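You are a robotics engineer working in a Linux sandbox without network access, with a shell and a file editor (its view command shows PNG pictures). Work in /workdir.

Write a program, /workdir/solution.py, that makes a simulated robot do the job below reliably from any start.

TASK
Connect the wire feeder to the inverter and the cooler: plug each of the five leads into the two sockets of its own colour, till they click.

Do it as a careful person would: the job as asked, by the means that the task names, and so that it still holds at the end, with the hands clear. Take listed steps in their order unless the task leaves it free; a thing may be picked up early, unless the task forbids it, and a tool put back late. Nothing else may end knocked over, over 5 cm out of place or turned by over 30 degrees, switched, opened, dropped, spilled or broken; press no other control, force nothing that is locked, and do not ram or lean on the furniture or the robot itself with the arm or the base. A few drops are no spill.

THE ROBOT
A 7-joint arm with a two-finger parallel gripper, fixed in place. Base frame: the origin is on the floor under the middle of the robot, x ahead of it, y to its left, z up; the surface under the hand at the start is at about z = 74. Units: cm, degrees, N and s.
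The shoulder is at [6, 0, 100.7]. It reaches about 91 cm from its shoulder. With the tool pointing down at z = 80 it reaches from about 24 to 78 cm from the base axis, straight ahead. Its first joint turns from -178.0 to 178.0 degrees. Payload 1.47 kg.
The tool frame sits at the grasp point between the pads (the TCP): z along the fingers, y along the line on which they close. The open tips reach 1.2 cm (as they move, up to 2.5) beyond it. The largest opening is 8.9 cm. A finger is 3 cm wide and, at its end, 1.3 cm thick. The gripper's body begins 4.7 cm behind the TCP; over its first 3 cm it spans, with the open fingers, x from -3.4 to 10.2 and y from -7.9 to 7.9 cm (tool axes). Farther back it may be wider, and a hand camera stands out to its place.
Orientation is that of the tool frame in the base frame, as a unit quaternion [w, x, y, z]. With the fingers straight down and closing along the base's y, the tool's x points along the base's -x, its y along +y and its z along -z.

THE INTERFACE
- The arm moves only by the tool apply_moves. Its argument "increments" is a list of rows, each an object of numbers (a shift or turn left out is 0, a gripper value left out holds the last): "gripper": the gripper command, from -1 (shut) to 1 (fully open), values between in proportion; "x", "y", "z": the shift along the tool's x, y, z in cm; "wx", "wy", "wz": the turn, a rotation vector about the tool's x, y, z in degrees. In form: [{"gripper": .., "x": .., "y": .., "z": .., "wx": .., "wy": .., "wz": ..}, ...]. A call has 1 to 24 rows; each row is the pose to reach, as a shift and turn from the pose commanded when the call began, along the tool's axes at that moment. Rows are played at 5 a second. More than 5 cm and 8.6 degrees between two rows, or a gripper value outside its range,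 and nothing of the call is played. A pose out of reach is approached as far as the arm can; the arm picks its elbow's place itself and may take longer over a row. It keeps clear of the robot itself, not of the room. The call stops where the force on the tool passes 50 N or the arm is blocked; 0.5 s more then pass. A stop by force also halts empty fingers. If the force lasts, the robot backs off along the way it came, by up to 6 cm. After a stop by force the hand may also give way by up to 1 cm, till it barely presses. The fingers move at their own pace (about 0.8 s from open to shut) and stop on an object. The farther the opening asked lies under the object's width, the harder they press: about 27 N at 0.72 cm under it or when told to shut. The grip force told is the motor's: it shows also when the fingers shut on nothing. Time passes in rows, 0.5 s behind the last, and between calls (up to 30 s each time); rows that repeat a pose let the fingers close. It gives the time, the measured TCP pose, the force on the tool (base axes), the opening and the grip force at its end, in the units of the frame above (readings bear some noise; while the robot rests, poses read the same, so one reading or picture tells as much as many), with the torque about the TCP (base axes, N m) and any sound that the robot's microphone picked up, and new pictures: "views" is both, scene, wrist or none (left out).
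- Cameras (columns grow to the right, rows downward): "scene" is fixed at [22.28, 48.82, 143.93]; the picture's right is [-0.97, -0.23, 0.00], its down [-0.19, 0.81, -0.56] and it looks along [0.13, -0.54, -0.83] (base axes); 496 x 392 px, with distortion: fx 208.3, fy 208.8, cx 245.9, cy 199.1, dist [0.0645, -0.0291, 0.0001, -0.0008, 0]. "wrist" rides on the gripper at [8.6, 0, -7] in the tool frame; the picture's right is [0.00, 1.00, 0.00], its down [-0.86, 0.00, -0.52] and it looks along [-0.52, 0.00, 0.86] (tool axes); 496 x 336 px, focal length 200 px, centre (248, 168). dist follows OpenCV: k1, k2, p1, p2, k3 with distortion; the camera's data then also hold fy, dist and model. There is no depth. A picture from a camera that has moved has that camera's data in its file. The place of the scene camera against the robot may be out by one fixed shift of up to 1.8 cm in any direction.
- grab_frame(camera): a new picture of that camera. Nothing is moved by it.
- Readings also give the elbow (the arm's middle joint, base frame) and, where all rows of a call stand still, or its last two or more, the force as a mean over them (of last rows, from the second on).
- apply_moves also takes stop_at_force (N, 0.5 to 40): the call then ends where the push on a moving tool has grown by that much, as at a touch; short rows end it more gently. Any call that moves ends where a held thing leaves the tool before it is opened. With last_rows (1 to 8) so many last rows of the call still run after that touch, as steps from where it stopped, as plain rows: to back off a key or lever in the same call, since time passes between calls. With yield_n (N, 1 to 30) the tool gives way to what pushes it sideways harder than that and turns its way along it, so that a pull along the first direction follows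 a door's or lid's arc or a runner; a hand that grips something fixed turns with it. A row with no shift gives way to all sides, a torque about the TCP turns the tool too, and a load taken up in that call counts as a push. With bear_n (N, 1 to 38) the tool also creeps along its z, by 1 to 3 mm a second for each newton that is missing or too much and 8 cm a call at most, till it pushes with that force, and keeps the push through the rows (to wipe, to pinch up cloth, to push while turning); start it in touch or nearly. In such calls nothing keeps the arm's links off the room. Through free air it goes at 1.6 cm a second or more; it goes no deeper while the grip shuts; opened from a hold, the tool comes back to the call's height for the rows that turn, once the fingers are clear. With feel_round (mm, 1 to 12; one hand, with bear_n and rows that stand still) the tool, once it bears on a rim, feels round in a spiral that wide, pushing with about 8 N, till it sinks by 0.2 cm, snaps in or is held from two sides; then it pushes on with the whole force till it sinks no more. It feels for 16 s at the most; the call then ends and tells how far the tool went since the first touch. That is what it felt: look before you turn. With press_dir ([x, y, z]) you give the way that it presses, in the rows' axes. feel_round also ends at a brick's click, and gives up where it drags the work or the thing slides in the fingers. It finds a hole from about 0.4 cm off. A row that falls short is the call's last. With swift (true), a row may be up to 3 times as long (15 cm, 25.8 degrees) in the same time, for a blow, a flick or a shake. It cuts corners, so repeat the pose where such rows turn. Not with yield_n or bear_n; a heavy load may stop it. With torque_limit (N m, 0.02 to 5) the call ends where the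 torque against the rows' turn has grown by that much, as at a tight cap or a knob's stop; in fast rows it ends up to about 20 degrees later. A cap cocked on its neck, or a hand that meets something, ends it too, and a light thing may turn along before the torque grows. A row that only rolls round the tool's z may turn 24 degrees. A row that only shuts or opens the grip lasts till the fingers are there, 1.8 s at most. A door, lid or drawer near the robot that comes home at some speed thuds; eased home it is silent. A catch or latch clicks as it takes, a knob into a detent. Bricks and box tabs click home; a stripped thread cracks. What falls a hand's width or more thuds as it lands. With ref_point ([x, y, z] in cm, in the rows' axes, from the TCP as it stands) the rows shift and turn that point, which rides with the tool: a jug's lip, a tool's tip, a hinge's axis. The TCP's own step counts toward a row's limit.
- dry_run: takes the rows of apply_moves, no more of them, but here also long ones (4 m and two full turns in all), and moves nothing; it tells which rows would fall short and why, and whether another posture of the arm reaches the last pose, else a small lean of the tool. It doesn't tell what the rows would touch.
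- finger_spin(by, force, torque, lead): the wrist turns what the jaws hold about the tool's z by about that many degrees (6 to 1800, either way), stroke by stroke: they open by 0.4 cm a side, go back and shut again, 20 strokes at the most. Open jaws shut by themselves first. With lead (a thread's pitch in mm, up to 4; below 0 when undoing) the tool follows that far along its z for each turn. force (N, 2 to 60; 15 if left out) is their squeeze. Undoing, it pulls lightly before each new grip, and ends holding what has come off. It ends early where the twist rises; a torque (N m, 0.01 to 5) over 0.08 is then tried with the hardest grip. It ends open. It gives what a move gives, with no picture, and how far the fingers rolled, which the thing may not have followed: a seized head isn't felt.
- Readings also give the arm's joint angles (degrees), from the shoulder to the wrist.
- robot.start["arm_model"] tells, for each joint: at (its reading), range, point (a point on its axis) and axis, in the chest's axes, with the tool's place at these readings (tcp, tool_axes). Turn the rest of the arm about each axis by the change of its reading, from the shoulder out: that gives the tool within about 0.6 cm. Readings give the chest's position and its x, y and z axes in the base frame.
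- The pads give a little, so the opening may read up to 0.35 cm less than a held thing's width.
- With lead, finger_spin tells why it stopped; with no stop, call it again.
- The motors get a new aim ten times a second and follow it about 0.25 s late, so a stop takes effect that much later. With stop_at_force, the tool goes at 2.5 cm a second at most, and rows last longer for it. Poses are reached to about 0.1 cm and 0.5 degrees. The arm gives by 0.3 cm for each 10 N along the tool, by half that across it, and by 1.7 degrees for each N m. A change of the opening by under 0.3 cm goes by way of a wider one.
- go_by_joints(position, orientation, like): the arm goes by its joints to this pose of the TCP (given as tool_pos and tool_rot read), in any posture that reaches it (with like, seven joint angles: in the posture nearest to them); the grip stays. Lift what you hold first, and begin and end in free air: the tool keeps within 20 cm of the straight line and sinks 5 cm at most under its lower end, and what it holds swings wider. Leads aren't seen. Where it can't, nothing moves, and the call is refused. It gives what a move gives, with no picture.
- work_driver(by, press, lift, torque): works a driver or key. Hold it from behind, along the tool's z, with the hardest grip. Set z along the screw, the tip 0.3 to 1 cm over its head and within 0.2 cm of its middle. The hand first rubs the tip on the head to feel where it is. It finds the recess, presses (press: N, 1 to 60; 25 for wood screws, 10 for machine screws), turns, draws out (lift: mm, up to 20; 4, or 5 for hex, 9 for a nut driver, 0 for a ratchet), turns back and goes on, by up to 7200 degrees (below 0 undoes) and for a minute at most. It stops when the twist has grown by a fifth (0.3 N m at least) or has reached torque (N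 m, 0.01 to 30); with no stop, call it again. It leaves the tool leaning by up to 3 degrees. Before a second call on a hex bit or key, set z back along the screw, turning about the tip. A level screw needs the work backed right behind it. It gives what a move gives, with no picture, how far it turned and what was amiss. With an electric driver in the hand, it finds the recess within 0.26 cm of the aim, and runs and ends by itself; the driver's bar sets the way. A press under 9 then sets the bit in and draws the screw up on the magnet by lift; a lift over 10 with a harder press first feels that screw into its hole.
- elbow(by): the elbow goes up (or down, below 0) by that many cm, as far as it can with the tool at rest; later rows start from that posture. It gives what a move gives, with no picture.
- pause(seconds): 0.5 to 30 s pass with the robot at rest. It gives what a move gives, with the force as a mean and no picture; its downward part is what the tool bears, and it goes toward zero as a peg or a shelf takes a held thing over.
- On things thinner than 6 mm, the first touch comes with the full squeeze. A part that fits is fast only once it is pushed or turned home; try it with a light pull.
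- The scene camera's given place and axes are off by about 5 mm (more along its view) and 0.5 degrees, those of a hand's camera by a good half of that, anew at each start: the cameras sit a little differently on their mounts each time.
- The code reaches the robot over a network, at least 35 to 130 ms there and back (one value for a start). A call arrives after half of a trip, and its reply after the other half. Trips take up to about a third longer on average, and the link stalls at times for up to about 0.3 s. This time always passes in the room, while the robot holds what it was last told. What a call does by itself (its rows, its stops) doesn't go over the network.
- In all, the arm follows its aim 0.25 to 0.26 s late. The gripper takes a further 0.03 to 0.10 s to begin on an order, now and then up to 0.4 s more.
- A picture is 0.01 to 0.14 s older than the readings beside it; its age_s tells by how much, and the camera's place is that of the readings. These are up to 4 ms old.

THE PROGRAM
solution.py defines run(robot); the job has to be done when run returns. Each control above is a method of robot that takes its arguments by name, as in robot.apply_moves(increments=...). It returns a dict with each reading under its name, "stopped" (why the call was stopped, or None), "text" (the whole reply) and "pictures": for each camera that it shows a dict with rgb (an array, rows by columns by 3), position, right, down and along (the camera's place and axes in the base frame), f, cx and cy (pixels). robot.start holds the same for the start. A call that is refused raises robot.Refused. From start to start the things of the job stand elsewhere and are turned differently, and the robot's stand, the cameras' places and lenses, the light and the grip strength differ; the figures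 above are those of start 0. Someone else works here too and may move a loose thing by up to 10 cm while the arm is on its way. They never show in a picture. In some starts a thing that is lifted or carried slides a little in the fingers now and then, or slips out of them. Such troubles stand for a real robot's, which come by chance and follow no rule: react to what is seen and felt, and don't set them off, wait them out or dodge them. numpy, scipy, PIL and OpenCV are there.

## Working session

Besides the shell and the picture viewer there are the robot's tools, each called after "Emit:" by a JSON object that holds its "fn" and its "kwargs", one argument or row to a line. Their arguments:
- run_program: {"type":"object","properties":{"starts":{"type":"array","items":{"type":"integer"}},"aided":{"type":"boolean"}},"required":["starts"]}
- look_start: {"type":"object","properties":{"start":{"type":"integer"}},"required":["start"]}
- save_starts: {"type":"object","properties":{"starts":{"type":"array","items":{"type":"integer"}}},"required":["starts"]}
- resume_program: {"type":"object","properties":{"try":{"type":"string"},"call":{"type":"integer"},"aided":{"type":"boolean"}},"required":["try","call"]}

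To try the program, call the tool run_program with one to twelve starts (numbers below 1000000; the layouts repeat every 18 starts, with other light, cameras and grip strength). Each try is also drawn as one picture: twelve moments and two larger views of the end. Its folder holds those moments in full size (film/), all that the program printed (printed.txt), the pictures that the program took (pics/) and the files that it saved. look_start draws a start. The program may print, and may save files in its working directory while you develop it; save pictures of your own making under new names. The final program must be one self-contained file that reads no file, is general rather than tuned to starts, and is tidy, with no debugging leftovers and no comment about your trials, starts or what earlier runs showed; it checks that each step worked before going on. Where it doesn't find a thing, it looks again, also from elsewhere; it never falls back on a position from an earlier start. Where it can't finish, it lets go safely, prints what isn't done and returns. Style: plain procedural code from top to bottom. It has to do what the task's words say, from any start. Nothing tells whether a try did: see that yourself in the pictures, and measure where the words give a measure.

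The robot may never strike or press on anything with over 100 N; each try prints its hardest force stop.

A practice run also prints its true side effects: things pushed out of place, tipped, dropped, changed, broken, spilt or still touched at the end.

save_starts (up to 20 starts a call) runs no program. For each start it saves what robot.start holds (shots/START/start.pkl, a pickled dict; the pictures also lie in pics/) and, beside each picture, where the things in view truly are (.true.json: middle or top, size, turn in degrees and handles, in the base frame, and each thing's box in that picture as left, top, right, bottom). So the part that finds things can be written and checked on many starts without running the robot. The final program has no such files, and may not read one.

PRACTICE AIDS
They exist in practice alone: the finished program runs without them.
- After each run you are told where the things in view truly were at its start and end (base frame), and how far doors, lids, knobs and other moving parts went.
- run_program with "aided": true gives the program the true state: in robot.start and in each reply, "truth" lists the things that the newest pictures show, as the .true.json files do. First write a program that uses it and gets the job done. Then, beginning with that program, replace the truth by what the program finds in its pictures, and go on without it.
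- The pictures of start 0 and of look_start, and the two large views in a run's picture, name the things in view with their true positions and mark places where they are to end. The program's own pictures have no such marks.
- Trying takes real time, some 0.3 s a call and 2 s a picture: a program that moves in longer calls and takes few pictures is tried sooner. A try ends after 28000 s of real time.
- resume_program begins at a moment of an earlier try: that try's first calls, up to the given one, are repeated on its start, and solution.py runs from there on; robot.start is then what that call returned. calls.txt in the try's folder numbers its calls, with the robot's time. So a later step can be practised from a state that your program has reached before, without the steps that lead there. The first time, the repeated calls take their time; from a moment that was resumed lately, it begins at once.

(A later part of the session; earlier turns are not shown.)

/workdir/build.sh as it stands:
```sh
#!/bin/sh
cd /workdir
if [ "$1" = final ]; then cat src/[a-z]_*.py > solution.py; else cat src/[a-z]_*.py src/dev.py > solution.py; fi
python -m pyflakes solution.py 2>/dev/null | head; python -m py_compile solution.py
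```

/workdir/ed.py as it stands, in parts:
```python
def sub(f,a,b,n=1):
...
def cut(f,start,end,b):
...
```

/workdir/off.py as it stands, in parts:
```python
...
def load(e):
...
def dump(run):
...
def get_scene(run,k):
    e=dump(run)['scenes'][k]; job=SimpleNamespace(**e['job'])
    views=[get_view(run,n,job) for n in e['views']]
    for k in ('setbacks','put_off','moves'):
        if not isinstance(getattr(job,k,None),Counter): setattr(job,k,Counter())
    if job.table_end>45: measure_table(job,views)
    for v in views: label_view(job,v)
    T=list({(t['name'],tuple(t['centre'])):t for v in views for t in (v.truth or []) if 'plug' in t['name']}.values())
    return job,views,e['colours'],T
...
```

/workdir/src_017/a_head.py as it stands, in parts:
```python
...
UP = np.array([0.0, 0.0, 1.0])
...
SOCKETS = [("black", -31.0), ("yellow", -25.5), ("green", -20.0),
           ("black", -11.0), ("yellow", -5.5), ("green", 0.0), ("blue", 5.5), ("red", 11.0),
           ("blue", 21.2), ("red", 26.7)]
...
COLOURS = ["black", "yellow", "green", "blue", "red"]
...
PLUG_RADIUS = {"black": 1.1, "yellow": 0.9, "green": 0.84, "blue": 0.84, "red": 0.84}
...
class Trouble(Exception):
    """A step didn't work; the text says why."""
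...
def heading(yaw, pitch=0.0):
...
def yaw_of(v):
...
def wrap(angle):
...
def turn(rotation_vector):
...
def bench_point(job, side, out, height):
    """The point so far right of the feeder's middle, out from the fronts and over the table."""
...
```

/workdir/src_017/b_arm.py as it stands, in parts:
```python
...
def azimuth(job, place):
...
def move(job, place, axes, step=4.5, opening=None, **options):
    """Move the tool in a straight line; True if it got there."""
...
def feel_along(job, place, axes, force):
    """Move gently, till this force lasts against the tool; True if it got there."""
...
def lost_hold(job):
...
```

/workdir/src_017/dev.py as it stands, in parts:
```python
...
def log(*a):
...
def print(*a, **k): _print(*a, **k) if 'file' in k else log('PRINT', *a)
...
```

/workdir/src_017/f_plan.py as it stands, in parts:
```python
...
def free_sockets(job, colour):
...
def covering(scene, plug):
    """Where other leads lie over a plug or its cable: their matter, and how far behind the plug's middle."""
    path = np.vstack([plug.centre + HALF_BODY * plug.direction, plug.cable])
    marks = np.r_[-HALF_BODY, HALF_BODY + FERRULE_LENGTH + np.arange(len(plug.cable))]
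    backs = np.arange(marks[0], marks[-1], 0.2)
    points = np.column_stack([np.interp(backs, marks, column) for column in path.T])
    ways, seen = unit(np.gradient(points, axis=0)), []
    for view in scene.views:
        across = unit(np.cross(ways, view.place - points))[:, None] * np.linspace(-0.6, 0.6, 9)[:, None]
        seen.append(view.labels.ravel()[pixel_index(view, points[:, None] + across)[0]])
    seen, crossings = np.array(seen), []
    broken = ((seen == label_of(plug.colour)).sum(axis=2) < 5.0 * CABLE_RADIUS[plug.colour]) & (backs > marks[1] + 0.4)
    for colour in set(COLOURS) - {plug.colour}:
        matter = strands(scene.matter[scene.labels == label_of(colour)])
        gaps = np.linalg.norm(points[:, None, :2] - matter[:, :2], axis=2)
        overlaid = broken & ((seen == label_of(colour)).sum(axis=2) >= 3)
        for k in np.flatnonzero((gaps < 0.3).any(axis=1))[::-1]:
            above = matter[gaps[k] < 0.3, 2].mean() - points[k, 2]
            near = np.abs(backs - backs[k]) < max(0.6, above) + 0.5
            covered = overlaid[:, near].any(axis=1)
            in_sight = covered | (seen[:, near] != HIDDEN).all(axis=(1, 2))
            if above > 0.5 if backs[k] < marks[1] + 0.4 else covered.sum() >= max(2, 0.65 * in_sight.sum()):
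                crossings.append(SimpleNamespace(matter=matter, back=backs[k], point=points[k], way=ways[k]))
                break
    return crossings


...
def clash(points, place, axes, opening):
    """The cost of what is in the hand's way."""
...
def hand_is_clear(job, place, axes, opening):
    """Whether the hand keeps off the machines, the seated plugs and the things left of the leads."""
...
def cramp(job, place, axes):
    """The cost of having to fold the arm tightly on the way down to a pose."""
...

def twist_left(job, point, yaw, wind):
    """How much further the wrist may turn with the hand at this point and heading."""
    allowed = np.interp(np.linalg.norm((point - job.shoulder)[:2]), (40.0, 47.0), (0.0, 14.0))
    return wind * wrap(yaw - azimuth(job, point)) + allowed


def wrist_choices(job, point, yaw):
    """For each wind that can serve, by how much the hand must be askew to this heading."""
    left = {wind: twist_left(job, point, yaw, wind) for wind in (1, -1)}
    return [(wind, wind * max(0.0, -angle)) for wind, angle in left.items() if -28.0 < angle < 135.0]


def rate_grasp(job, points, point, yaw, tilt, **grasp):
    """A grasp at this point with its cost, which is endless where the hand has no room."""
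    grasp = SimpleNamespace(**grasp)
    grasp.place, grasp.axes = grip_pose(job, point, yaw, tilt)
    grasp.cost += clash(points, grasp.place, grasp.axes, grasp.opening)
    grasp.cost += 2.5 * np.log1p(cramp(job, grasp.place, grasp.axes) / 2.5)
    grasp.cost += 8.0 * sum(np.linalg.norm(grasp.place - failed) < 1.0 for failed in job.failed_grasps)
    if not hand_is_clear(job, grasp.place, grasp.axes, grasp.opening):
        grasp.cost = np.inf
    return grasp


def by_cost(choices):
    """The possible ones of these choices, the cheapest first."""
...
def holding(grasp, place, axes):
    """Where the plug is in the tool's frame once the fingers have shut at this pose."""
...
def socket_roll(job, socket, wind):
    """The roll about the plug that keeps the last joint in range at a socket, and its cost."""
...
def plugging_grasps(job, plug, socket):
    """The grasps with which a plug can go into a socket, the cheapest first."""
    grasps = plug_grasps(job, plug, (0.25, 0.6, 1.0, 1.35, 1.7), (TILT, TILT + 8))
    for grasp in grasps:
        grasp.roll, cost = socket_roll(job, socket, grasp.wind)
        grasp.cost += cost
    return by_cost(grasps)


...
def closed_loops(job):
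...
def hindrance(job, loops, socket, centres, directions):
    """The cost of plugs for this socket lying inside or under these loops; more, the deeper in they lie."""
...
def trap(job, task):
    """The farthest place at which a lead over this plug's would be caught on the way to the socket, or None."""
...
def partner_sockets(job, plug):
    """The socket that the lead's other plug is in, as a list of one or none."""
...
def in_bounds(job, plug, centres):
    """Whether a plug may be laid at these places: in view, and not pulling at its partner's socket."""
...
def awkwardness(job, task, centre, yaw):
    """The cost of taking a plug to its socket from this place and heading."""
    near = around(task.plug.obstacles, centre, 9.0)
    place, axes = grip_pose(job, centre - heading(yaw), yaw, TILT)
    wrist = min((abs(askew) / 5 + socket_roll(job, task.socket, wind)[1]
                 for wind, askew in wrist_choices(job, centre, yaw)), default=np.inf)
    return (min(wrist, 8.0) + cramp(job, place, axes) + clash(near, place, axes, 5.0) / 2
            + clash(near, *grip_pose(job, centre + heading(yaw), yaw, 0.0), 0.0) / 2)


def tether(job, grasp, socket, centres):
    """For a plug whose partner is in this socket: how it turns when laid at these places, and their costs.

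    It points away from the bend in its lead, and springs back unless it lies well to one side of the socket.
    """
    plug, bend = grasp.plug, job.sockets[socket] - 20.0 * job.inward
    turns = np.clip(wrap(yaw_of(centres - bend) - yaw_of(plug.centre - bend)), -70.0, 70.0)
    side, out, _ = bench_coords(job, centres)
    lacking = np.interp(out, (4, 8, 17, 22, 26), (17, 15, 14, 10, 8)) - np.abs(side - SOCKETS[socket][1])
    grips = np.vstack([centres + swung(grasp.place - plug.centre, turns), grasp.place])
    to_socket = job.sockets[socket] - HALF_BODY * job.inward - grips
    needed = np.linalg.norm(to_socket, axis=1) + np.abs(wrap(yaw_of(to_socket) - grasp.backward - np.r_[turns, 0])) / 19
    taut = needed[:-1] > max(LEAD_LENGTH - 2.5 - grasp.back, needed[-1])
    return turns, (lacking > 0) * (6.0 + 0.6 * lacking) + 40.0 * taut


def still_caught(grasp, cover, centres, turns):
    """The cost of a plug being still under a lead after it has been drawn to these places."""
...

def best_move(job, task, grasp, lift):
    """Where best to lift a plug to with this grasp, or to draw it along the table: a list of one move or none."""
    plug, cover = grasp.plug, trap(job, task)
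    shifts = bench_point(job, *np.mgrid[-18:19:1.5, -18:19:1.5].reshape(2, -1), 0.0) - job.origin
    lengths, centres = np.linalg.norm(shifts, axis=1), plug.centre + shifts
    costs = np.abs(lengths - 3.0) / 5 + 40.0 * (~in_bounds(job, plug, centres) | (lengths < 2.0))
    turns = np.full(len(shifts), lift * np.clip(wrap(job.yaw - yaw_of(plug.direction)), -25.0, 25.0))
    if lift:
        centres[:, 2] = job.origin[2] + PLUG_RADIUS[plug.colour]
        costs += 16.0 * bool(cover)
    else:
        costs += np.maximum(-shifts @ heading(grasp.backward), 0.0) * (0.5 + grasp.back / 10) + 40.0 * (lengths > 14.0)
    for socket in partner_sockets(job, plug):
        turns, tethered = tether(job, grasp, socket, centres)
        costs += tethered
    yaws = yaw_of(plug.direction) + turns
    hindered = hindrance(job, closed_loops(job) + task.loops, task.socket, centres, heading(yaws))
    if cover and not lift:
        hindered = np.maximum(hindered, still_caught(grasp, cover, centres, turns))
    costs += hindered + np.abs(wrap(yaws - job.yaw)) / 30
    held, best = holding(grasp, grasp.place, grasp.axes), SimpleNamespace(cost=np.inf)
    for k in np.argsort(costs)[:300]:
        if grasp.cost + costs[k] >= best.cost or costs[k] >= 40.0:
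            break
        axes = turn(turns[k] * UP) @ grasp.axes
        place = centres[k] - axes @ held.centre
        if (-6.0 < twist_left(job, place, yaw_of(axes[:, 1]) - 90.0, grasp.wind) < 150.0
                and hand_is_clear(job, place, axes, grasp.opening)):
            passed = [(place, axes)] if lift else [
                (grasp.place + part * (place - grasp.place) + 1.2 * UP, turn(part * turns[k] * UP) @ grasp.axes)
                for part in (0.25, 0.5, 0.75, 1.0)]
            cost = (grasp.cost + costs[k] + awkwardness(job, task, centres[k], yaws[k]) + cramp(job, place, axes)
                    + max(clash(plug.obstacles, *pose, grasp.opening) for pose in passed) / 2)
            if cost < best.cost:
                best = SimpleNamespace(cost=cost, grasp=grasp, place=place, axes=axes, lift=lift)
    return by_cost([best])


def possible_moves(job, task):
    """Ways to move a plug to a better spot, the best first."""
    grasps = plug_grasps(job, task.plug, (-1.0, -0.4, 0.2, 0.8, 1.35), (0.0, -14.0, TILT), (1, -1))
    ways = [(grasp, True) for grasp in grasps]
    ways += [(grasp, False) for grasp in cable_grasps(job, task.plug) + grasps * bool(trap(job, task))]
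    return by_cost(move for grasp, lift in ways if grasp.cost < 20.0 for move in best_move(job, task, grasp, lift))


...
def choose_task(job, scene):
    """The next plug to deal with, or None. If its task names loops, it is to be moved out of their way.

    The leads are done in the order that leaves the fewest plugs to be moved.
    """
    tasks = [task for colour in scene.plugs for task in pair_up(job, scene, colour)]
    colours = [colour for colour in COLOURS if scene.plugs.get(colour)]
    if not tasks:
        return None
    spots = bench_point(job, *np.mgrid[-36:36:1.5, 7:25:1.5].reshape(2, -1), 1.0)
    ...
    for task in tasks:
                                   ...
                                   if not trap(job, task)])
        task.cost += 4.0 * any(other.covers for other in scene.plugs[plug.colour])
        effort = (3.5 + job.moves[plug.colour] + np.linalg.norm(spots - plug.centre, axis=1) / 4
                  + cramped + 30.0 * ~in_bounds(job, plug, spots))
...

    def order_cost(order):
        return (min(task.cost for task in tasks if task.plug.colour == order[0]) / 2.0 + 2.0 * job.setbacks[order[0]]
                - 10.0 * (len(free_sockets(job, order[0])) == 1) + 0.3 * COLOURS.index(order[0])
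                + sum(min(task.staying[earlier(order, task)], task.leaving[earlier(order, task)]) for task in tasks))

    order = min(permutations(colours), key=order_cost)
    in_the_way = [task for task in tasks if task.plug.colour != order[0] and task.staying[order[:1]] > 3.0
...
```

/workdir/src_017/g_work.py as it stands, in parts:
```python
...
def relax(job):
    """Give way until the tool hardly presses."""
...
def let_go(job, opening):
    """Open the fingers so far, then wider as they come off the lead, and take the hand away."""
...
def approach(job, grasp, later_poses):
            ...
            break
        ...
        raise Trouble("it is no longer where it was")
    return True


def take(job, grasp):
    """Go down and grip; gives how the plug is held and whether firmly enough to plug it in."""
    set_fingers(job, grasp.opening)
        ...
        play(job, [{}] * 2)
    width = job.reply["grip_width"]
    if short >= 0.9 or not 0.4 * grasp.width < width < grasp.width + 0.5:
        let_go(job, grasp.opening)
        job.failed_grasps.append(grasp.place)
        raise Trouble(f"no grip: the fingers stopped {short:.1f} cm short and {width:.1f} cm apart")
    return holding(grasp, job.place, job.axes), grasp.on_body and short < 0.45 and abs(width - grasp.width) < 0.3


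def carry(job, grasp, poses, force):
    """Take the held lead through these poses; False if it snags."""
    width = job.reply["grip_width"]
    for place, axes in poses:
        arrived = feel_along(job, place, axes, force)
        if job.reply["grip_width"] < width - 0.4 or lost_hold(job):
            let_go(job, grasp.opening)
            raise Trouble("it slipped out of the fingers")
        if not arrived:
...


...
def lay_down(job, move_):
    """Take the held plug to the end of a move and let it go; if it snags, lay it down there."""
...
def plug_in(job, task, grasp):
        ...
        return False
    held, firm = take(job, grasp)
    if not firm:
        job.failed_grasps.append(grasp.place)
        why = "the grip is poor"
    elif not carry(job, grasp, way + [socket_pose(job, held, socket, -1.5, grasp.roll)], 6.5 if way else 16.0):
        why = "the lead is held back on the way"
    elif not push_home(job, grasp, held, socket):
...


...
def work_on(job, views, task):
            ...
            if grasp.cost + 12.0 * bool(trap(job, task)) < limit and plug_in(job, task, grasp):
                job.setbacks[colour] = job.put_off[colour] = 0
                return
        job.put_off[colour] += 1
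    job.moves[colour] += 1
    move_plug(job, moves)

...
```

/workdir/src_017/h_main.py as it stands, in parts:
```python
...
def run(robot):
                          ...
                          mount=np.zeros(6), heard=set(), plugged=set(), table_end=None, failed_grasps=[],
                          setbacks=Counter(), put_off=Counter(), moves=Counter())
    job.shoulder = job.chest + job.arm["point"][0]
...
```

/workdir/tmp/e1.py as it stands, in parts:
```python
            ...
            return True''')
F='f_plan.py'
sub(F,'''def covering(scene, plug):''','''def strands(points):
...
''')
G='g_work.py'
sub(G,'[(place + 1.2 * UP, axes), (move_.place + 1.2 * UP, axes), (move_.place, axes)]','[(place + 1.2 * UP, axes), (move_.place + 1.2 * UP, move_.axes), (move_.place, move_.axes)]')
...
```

View /workdir/tmp/a.png

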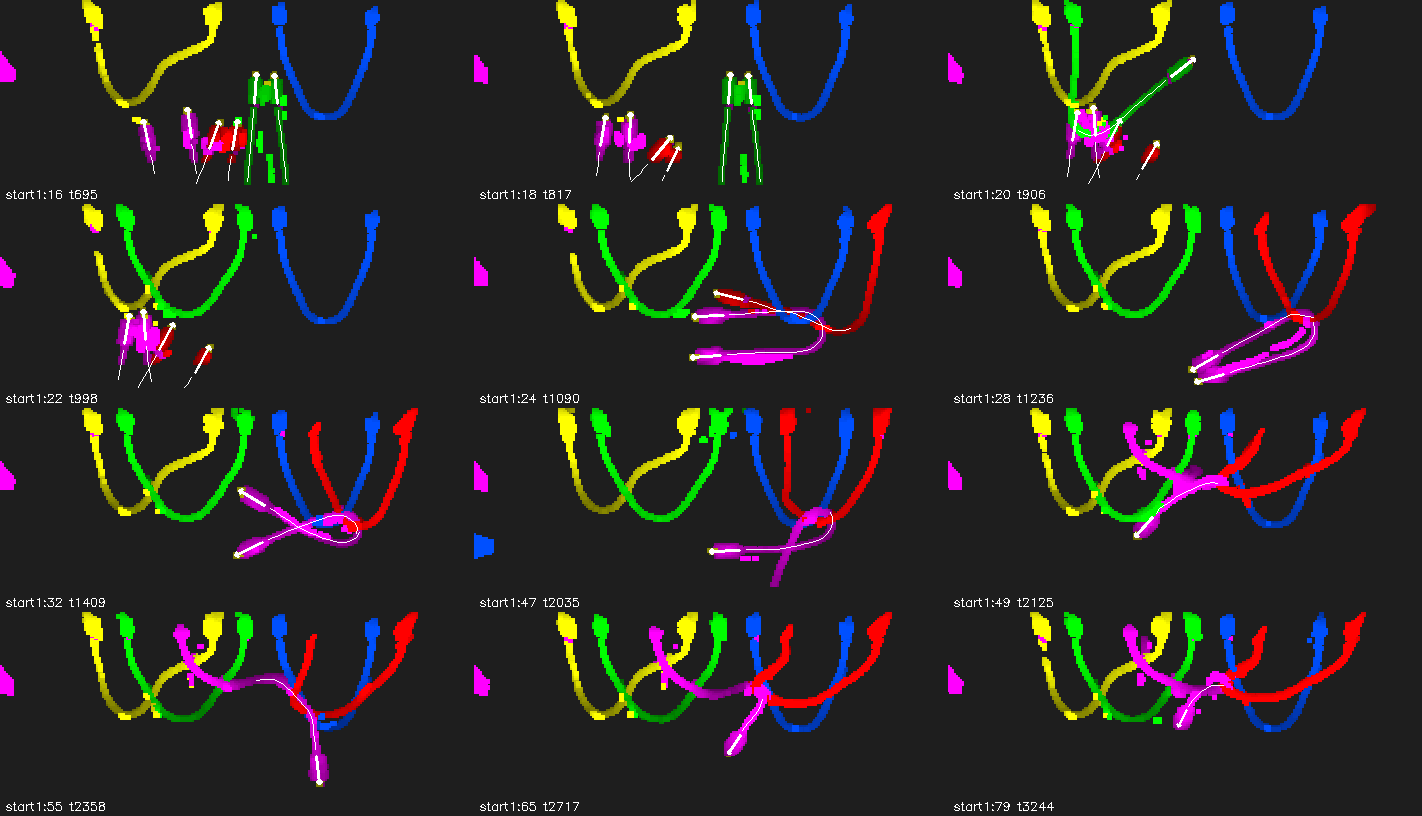

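```bash
cd /workdir && cat jt.py; python3 - <<'EOF'
import pickle,numpy as np
np.set_printoptions(precision=0,suppress=True,linewidth=200)
for run,a,b in (('017_start1',711,772),('017_start19',735,800)):
    d=pickle.load(open(f'runs/{run}/dump.pkl','rb'))
    last=None
    for t,p,j,f,w in d['track']:
        if a<t<b and (last is None or np.abs(np.array(j)-last).max()>3): print(round(t),np.array(p),np.array(j)); last=np.array(j)
    print(d['job']['arm']['range'])
EOF
export OMP_NUM_THREADS=1; cat vs.py; python3 vs.py 017_start1 0
```

```text
from off import *
ims=[]
for run in sys.argv[1:]:
    D=dump(run); job=SimpleNamespace(**D['job'])
    t=np.array([x[0] for x in D['track']]); P=np.array([x[1] for x in D['track']]); J=np.array([x[2] for x in D['track']])
    az=azimuth(job,P); im=np.full((200,1400,3),255,np.uint8)
    X=lambda t:(np.asarray(t)*1.1).astype(np.int32); Y=lambda a:(100-np.asarray(a)/1.9).astype(np.int32)
    for a in (-180,-90,0,90,180): cv2.line(im,(0,int(Y(a))),(1400,int(Y(a))),(220,220,220))
    for l in open(f'runs/{run}/log.txt'):
        if 'REACH' in l or "reach all" in l: x=int(X(float(l.split()[0]))); cv2.line(im,(x,0),(x,200),(0,0,0))
    for y,c in ((wrap(J[:,0]-az),(0,0,255)),(J[:,1],(0,160,0)),(J[:,2],(255,0,0)),(J[:,4],(200,0,200)),(J[:,6],(0,180,220))):
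        cv2.polylines(im,[np.column_stack([X(t),Y(y)])],False,c,1)
    cv2.putText(im,run+' yaw %.0f  red j1-az, green j2, blue j3, purple j5, yellow j7'%job.yaw,(5,12),0,.4,(0,0,0),1); ims.append(im)
cv2.imwrite('tmp/a.png',np.vstack(ims))
717 [ 23.  27. 110.] [  5. -44.  32. 125.  26.  91. 133.]
724 [ 28.  24. 110.] [  65.  -35.  -11.  127.   -9.   84. -151.]
726 [28. 24. 87.] [  65.  -36.  -25.  172.  -31.   24. -160.]
727 [28. 24. 85.] [  62.  -31.  -24.  173.  -34.   17. -158.]
734 [30. 26. 77.] [ 107.   18.  -76.  159.  -76.  -22. -113.]
739 [30. 26. 84.] [  98.  -32.  -63.  163.  -68.   25. -133.]
749 [31. 48. 84.] [ 176.  -42. -106.  124.  -76.   45. -110.]
751 [32. 49. 81.] [ 175.  -62. -101.  120.  -91.   59. -108.]
752 [33. 50. 81.] [ 175.  -71.  -96.  117.  -95.   69. -110.]
765 [33. 50. 81.] [ 175.  -82.  -91.  115. -102.   78. -112.]
766 [32. 49. 81.] [ 174.  -82.  -90.  119. -102.   78. -110.]
767 [33. 50. 81.] [ 175.  -82.  -90.  115.  -98.   80. -113.]
771 [33. 50. 81.] [ 175.  -85.  -88.  115. -100.   83. -113.]
[[-175.0, 175.0], [-116.0, 118.0], [-175.0, 175.0], [-3.0, 181.0], [-175.0, 175.0], [-95.0, 178.0], [-175.0, 175.0]]
736 [27. 36. 88.] [-31. -21.  87. 132.  25.  56. 160.]
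743 [ 22.  28. 110.] [  7. -45.  32. 126.  26.  90. 133.]
750 [ 27.  24. 110.] [  67.  -35.  -12.  127.   -9.   83. -151.]
751 [27. 24. 87.] [  64.  -36.  -22.  172.  -29.   24. -160.]
752 [27. 24. 85.] [  66.  -31.  -27.  172.  -36.   18. -157.]
759 [29. 26. 77.] [ 110.   16.  -77.  159.  -79.  -21. -111.]
765 [29. 26. 84.] [ 133.   27. -103.  148. -114.  -35.  -72.]
774 [31. 48. 84.] [ 110.   56.  -75.   99. -112.  -54.  -30.]
776 [32. 49. 81.] [ 106.   60.  -72.   96. -108.  -52.  -31.]
777 [33. 50. 81.] [ 103.   62.  -72.   91. -109.  -55.  -28.]
781 [34. 51. 81.] [  97.   67.  -71.   79. -111.  -61.  -22.]
787 [33. 50. 86.] [ 100.   62.  -75.   81. -115.  -64.  -21.]
792 [28. 45. 91.] [ 117.   52.  -84.  100. -120.  -63.  -24.]
794 [ 20.  29. 110.] [ 142.   39. -118.  103. -144.  -92.  -23.]
[[-175.0, 175.0], [-116.0, 118.0], [-175.0, 175.0], [-3.0, 181.0], [-175.0, 175.0], [-95.0, 178.0], [-175.0, 175.0]]
# vs.py run scene [view indices]
from off import *
job,views,colours,T=get_scene(sys.argv[1],int(sys.argv[2]))
sc=read_scene(job,views,COLOURS)
for c,ps in sc.plugs.items():
    for p in ps: print(c,np.array(bench_coords(job,p.centre)),'y%.0f p%.0f s%.2f f%.2f'%(wrap(yaw_of(p.direction)-job.yaw),pitch_of(p.direction),p.score,p.fit))
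idx=[int(a) for a in sys.argv[3:]] or [1,2]
ims=grid([mark(job,views[i],sc) for i in idx],2)
t=top(job,sc)[:,:992]
cv2.imwrite('tmp/a.png',np.vstack([t,ims]))
black [-8.91 14.29  1.11] y20 p0 s1.05 f0.89
black [-14.63  16.7    1.1 ] y21 p0 s1.05 f0.84
yellow [-10.32   4.86   0.92] y13 p-0 s0.91 f0.95
yellow [-16.16   6.17   0.91] y13 p-0 s0.90 f0.94
green [7.57 7.15 0.84] y12 p0 s0.99 f0.94
green [2.81 8.14 0.84] y9 p-0 s0.98 f0.93
blue [23.78  9.6   0.85] y-15 p-0 s0.95 f0.91
blue [17.98  8.1   0.85] y-15 p-0 s0.91 f0.91
red [-0.93 16.16  0.84] y1 p0 s1.06 f0.88
red [-3.74 16.    0.96] y-13 p-4 s1.05 f0.89
```

View /workdir/tmp/a.png

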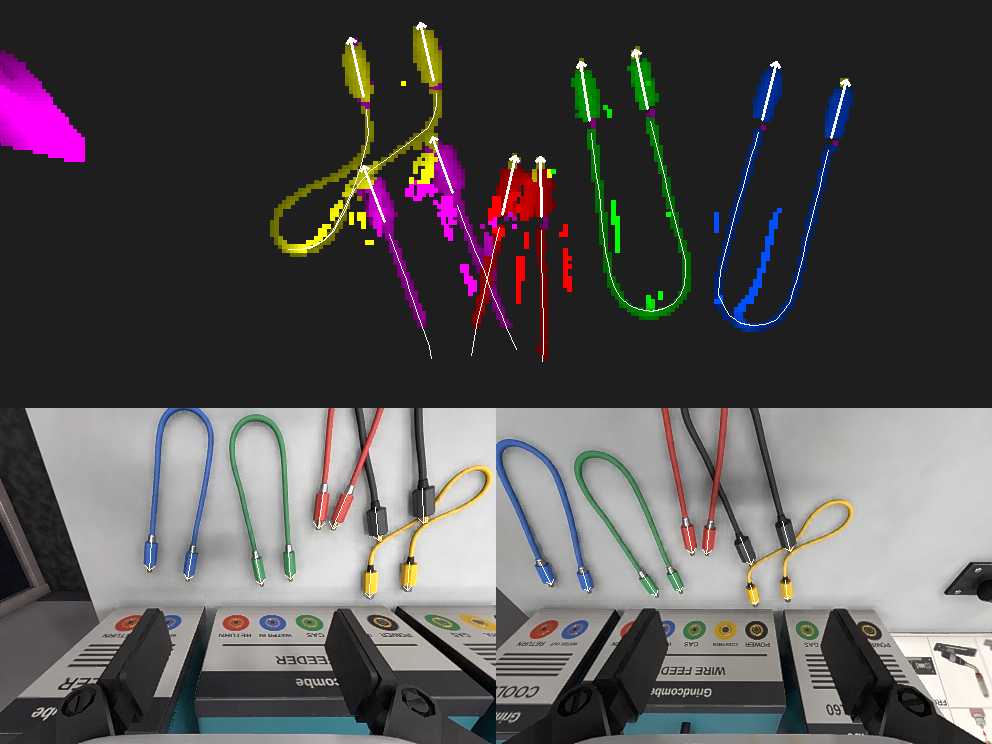

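```bash
cd /workdir && python3 - <<'EOF'
import re,glob,collections
st=collections.defaultdict(collections.Counter)
for f in glob.glob('runs/01[467]_start*/log.txt'):
    L=open(f).read().split('== work')
    for r in L:
        if 'plug_in cost' not in r: continue
        m=re.search(r'took (\S+) firm True lean \S+ short (\S+)',r)
        if not m: continue
        out='ok' if 'pushed True' in r else 'held' if 'held back' in r else 'bad'
        st[round(float(m.group(2))/0.15)][out]+=1
for k in sorted(st): print(round(k*.15,2),dict(st[k]))
EOF
cat > tmp/e2.py <<'EOF'
from ed import *
F='f_plan.py'; G='g_work.py'
sub(F,'crossings.append(SimpleNamespace(matter=matter, back=backs[k], point=points[k], way=ways[k]))','crossings.append(SimpleNamespace(colour=colour, matter=matter, back=backs[k], point=points[k], way=ways[k]))')
cut(F,'def twist_left(','def rate_grasp(','''def twist_left(job, point, yaw, wind):
    """How much further the wrist may turn with the hand at this point and heading."""
    allowed = np.interp(np.linalg.norm((point - job.shoulder)[..., :2], axis=-1), (40.0, 47.0), (0.0, 14.0))
    return wind * (wrap(yaw - job.yaw) + wrap(job.yaw - azimuth(job, point))) + allowed


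def wrist_choices(job, point, yaw):
    """For each wind that can serve, by how much the hand must be askew to this heading."""
    left = {wind: twist_left(job, point, yaw, wind) for wind in (1, -1)}
    return [(wind, wind * max(0.0, -angle)) for wind, angle in left.items() if -28.0 < angle < 185.0]


''')
sub(F,'''        grasp.roll, cost = socket_roll(job, socket, grasp.wind)
        grasp.cost += cost
''','''        grasp.roll, cost = socket_roll(job, socket, grasp.wind)
        grasp.cost += cost + max(abs(wrap(yaw_of(plug.direction) - job.yaw)) - 120.0, 0.0) / 15
''')
sub(F,'''    wrist = min((abs(askew) / 5 + socket_roll(job, task.socket, wind)[1]
                 for wind, askew in wrist_choices(job, centre, yaw)), default=np.inf)
    return (min(wrist, 8.0) + cramp''','''    wrist = min(np.interp(twist_left(job, centre, yaw, wind), (-180, -32, -25, 0, 120, 240), (22, 9, 5, 0, 0, 8))
                + min(socket_roll(job, task.socket, wind)[1], 25.0) for wind in (1, -1))
    return (wrist + cramp''')
sub(F,'''    lacking = np.interp(out, (4, 8, 17, 22, 26), (17, 15, 14, 10, 8)) - np.abs(side - SOCKETS[socket][1])
''','''    aside = np.abs(side - SOCKETS[socket][1])
    lacking = np.maximum(np.interp(out, (4, 8, 17, 22, 26), (17, 15, 14, 10, 8)) - aside, aside - 23.0)
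''')
sub(F,'and springs back unless it lies well to one side of the socket.','and springs back unless it lies some way to one side.')
cut(F,'def best_move(','def possible_moves(','''def best_move(job, task, grasp, lift):
    """Where best to lift a plug to with this grasp, or to draw it along the table: a list of one move or none."""
    plug, cover = grasp.plug, trap(job, task)
    sides, outs, most_turns = np.mgrid[-18:19:1.5, -18:19:1.5, 25:131:105].reshape(3, -1)
    shifts = bench_point(job, sides, outs, 0.0) - job.origin
    lengths, centres = np.linalg.norm(shifts, axis=1), plug.centre + shifts
    costs = np.abs(lengths - 3.0) / 5 + 40.0 * (~in_bounds(job, plug, centres) | (lengths < 2.0))
    costs += sum(4.0 * (np.linalg.norm(centres - spot, axis=1) < 4.0) for spot in job.tried_spots[plug.colour])
    spare = 6.0 + twist_left(job, grasp.place + shifts, yaw_of(grasp.axes[:, 1]) - 90.0, grasp.wind)
    if lift:
        centres[:, 2] = job.origin[2] + PLUG_RADIUS[plug.colour]
        turns = np.clip(wrap(job.yaw - yaw_of(plug.direction)), -most_turns, most_turns)
        turns = grasp.wind * np.maximum(grasp.wind * turns, -spare)
        costs += 16.0 * bool(cover)
    else:
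        turns = np.zeros(len(shifts))
        costs += np.maximum(-shifts @ heading(grasp.backward), 0.0) * (0.5 + grasp.back / 10) + 40.0 * (lengths > 14.0)
    # Part of a large turn springs back when the plug is let go.
    yaws = yaw_of(plug.direction) + turns - 0.3 * (turns - np.clip(turns, -25.0, 25.0))
    costs += np.maximum(np.abs(turns) - 25.0, 0.0) / 25
    for socket in partner_sockets(job, plug):
        turns, tethered = tether(job, grasp, socket, centres)
        yaws, costs = yaw_of(plug.direction) + turns, costs + tethered
    hindered = hindrance(job, closed_loops(job) + task.loops, task.socket, centres, heading(yaws))
    if cover and not lift:
        hindered = np.maximum(hindered, still_caught(grasp, cover, centres, turns))
    costs += hindered + np.abs(wrap(yaws - job.yaw)) / 30 + 40.0 * (spare + grasp.wind * turns < -0.1)
    held, best = holding(grasp, grasp.place, grasp.axes), SimpleNamespace(cost=np.inf)
    for k in np.argsort(costs)[:600]:
        if grasp.cost + costs[k] >= best.cost or costs[k] >= 40.0:
            break
        axes = turn(turns[k] * UP) @ grasp.axes
        place = centres[k] - axes @ held.centre
        if hand_is_clear(job, place, axes, grasp.opening):
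            passed = [(place, axes)] if lift else [
                (grasp.place + part * (place - grasp.place) + 1.2 * UP, turn(part * turns[k] * UP) @ grasp.axes)
                for part in (0.25, 0.5, 0.75, 1.0)]
            cost = (grasp.cost + costs[k] + awkwardness(job, task, centres[k], yaws[k]) + cramp(job, place, axes)
                    + max(clash(plug.obstacles, *pose, grasp.opening) for pose in passed) / 2)
            if cost < best.cost:
                best = SimpleNamespace(cost=cost, grasp=grasp, place=place, axes=axes, lift=lift, spot=centres[k])
    return by_cost([best])


''')
sub(F,'''        task.cost += 4.0 * any(other.covers for other in scene.plugs[plug.colour])
''','')
sub(F,'job.moves[plug.colour]','len(job.tried_spots[plug.colour])')
sub(F,'''    def order_cost(order):
        return (min(task.cost for task in tasks if task.plug.colour == order[0]) / 2.0 + 2.0 * job.setbacks[order[0]]
                - 10.0 * (len(free_sockets(job, order[0])) == 1) + 0.3 * COLOURS.index(order[0])
''','''    def order_cost(order):
        on_top = {cover.colour for plug in scene.plugs[order[0]] for cover in plug.covers}.intersection(colours)
        begun = len(free_sockets(job, order[0])) == 1
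        return (min(task.cost for task in tasks if task.plug.colour == order[0]) / 2.0 + 2.0 * job.setbacks[order[0]]
                + (5.0 if on_top else -10.0 * begun) + 0.3 * COLOURS.index(order[0])
''')
sub(F,'''    The leads are done in the order that leaves the fewest plugs to be moved.
''','''    The leads are done in the order that leaves the fewest plugs to be moved, but a loose lead
    that lies on another comes first, so that it isn't locked into that one's loop.
''')
sub(G,'''    width = job.reply["grip_width"]
    for place, axes in poses:
        arrived = feel_along(job, place, axes, force)
        if job.reply["grip_width"] < width - 0.4 or lost_hold(job):
            let_go(job, grasp.opening)
            raise Trouble("it slipped out of the fingers")
        if not arrived:
''','''    for place, axes in poses:
        arrived = feel_along(job, place, axes, force)
        check_hold(job, grasp)
        if not arrived:
''')
sub(G,'''def carry(''','''def check_hold(job, grasp):
    if job.reply["grip_width"] < max(0.4 * grasp.width, grasp.width - 0.55) or lost_hold(job):
        let_go(job, grasp.opening)
        raise Trouble("it slipped out of the fingers")


def carry(''')
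sub(G,'''            return True
        relax(job)
        move(job, job.place - 1.8''','''            return True
        check_hold(job, grasp)
        relax(job)
        move(job, job.place - 1.8''')
sub(G,'''    held, firm = take(job, grasp)
''','''    held, firm = take(job, grasp)
    # A lead that has snagged before is drawn a little harder each time, to make it slide free.
    pull = min(6.5 + 3.0 * job.snags[task.plug.colour], 16.0) if way else 16.0
''')
sub(G,'''grasp.roll)], 6.5 if way else 16.0):
''','''grasp.roll)], pull):
        job.snags[task.plug.colour] += 1
''')
sub(G,'''            take(job, grasp)
            return lay_down(job, move_)''','''            job.tried_spots[grasp.plug.colour].append(move_.spot)
            take(job, grasp)
            return lay_down(job, move_)''')
sub(G,'''    job.moves[colour] += 1
''','')
sub(G,'''                job.setbacks[colour] = job.put_off[colour] = 0
''','''                job.setbacks[colour] = job.put_off[colour] = job.snags[colour] = 0
                job.tried_spots[colour] = []
''')
sub('h_main.py','moves=Counter())','snags=Counter(),\n                          tried_spots={colour: [] for colour in COLOURS})')
sub('../off.py',"for k in ('setbacks','put_off','moves'):","if not hasattr(job,'tried_spots'): job.tried_spots={c:[] for c in COLOURS}\n    for k in ('setbacks','put_off','snags'):")
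EOF
PYTHONPATH=. python3 tmp/e2.py && ./build.sh && export OMP_NUM_THREADS=1 && python3 pv.py 017_start1 48 906 1090 1158 2125 2717 017_start19 1140 1197 1488 2368 017_start25 756 829 1291 1376 1937
```

```text
-0.3 {'ok': 1}
-0.15 {'bad': 1, 'ok': 44, 'held': 4}
0.0 {'ok': 224, 'bad': 20, 'held': 6}
0.15 {'bad': 11, 'ok': 72, 'held': 3}
0.3 {'ok': 10}
0.6 {'bad': 1}
```

View /workdir/tmp/a.png

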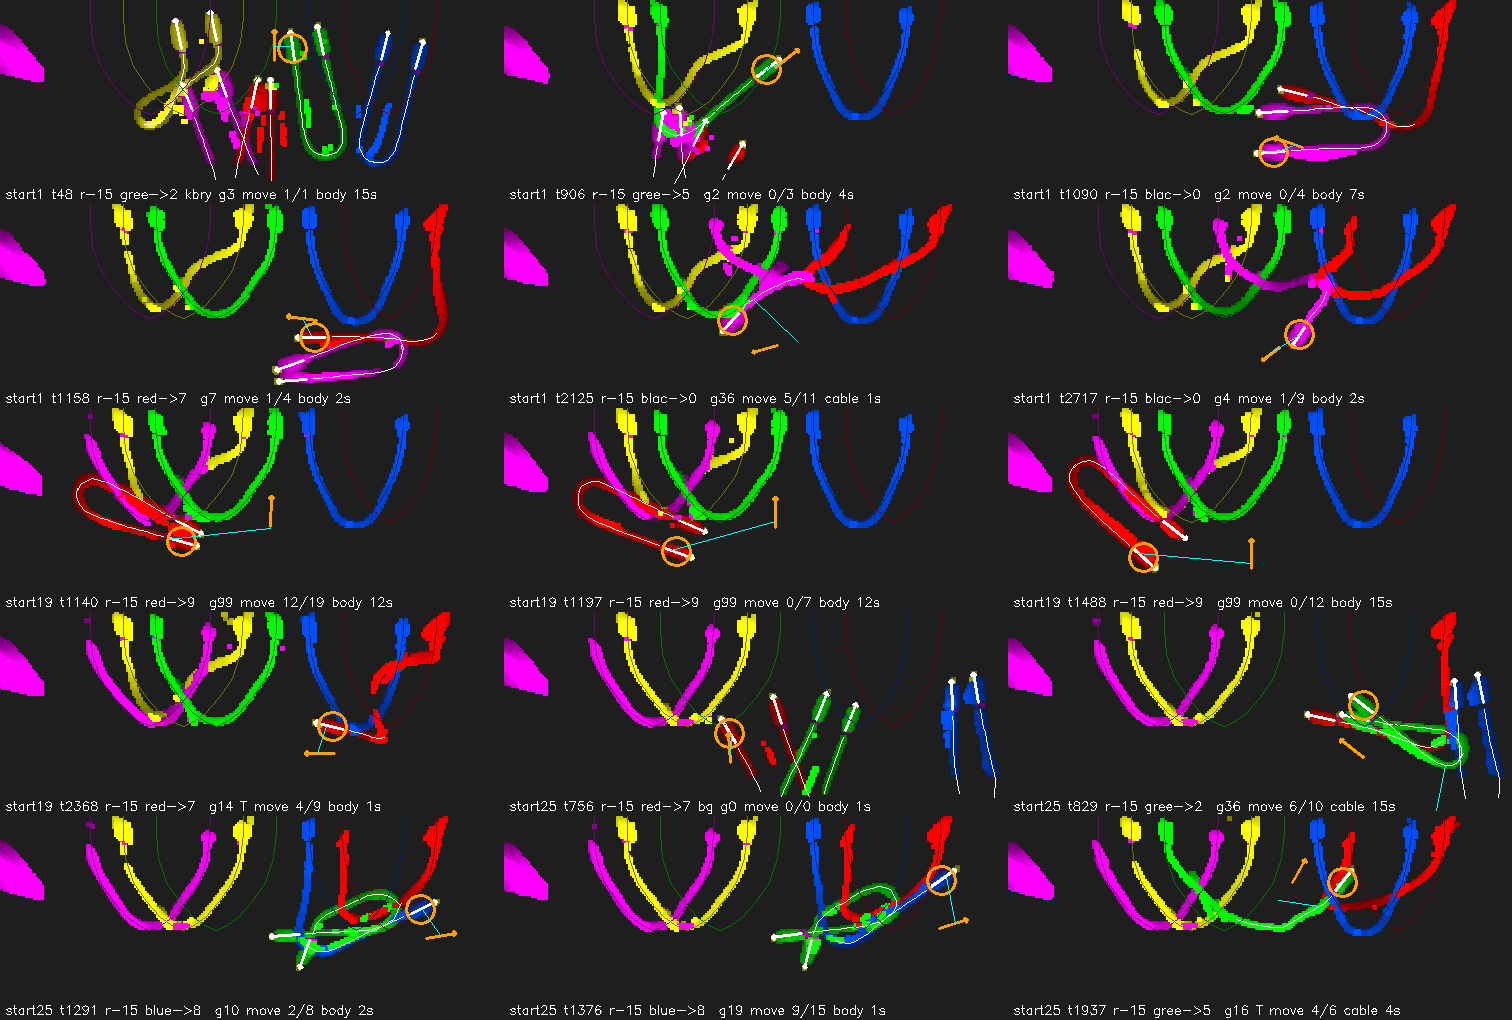

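```bash
cd /workdir && ./build.sh && cp -r src src_018 && wc -l src/*.py solution.py && ls
```

```text
   104 src/a_head.py
   179 src/b_arm.py
    61 src/c_pic.py
   127 src/d_sockets.py
    74 src/dev.py
   304 src/e_leads.py
   500 src/f_plan.py
   236 src/g_work.py
    49 src/h_main.py
  1634 solution.py
  3268 total
__pycache__
an.py
base.py
bk.py
build.sh
ed.py
ends.py
ev.py
ex1.py
ex2.py
ex3.py
ex4.py
ex5.py
ex6.py
ex7.py
exh.py
gs.py
gv.py
jt.py
kn.py
lg.sh
lv.py
mk7.py
mkexp.py
mont.py
off.py
pics
pv.py
rc.py
runs
sc.py
shots
sm.sh
solution.py
sp.py
src
src_011b
src_014
src_016
src_017
src_018
start0
t1.py
t10.py
t11.py
t12.py
t13.py
t14.py
t15.py
t16.py
t17.py
t18.py
t19.py
t2.py
t3.py
t4.py
t5.py
t6.py
t7.py
t8.py
t9.py
three.sh
tl.py
tmp
tops.py
vl.py
vs.py
```

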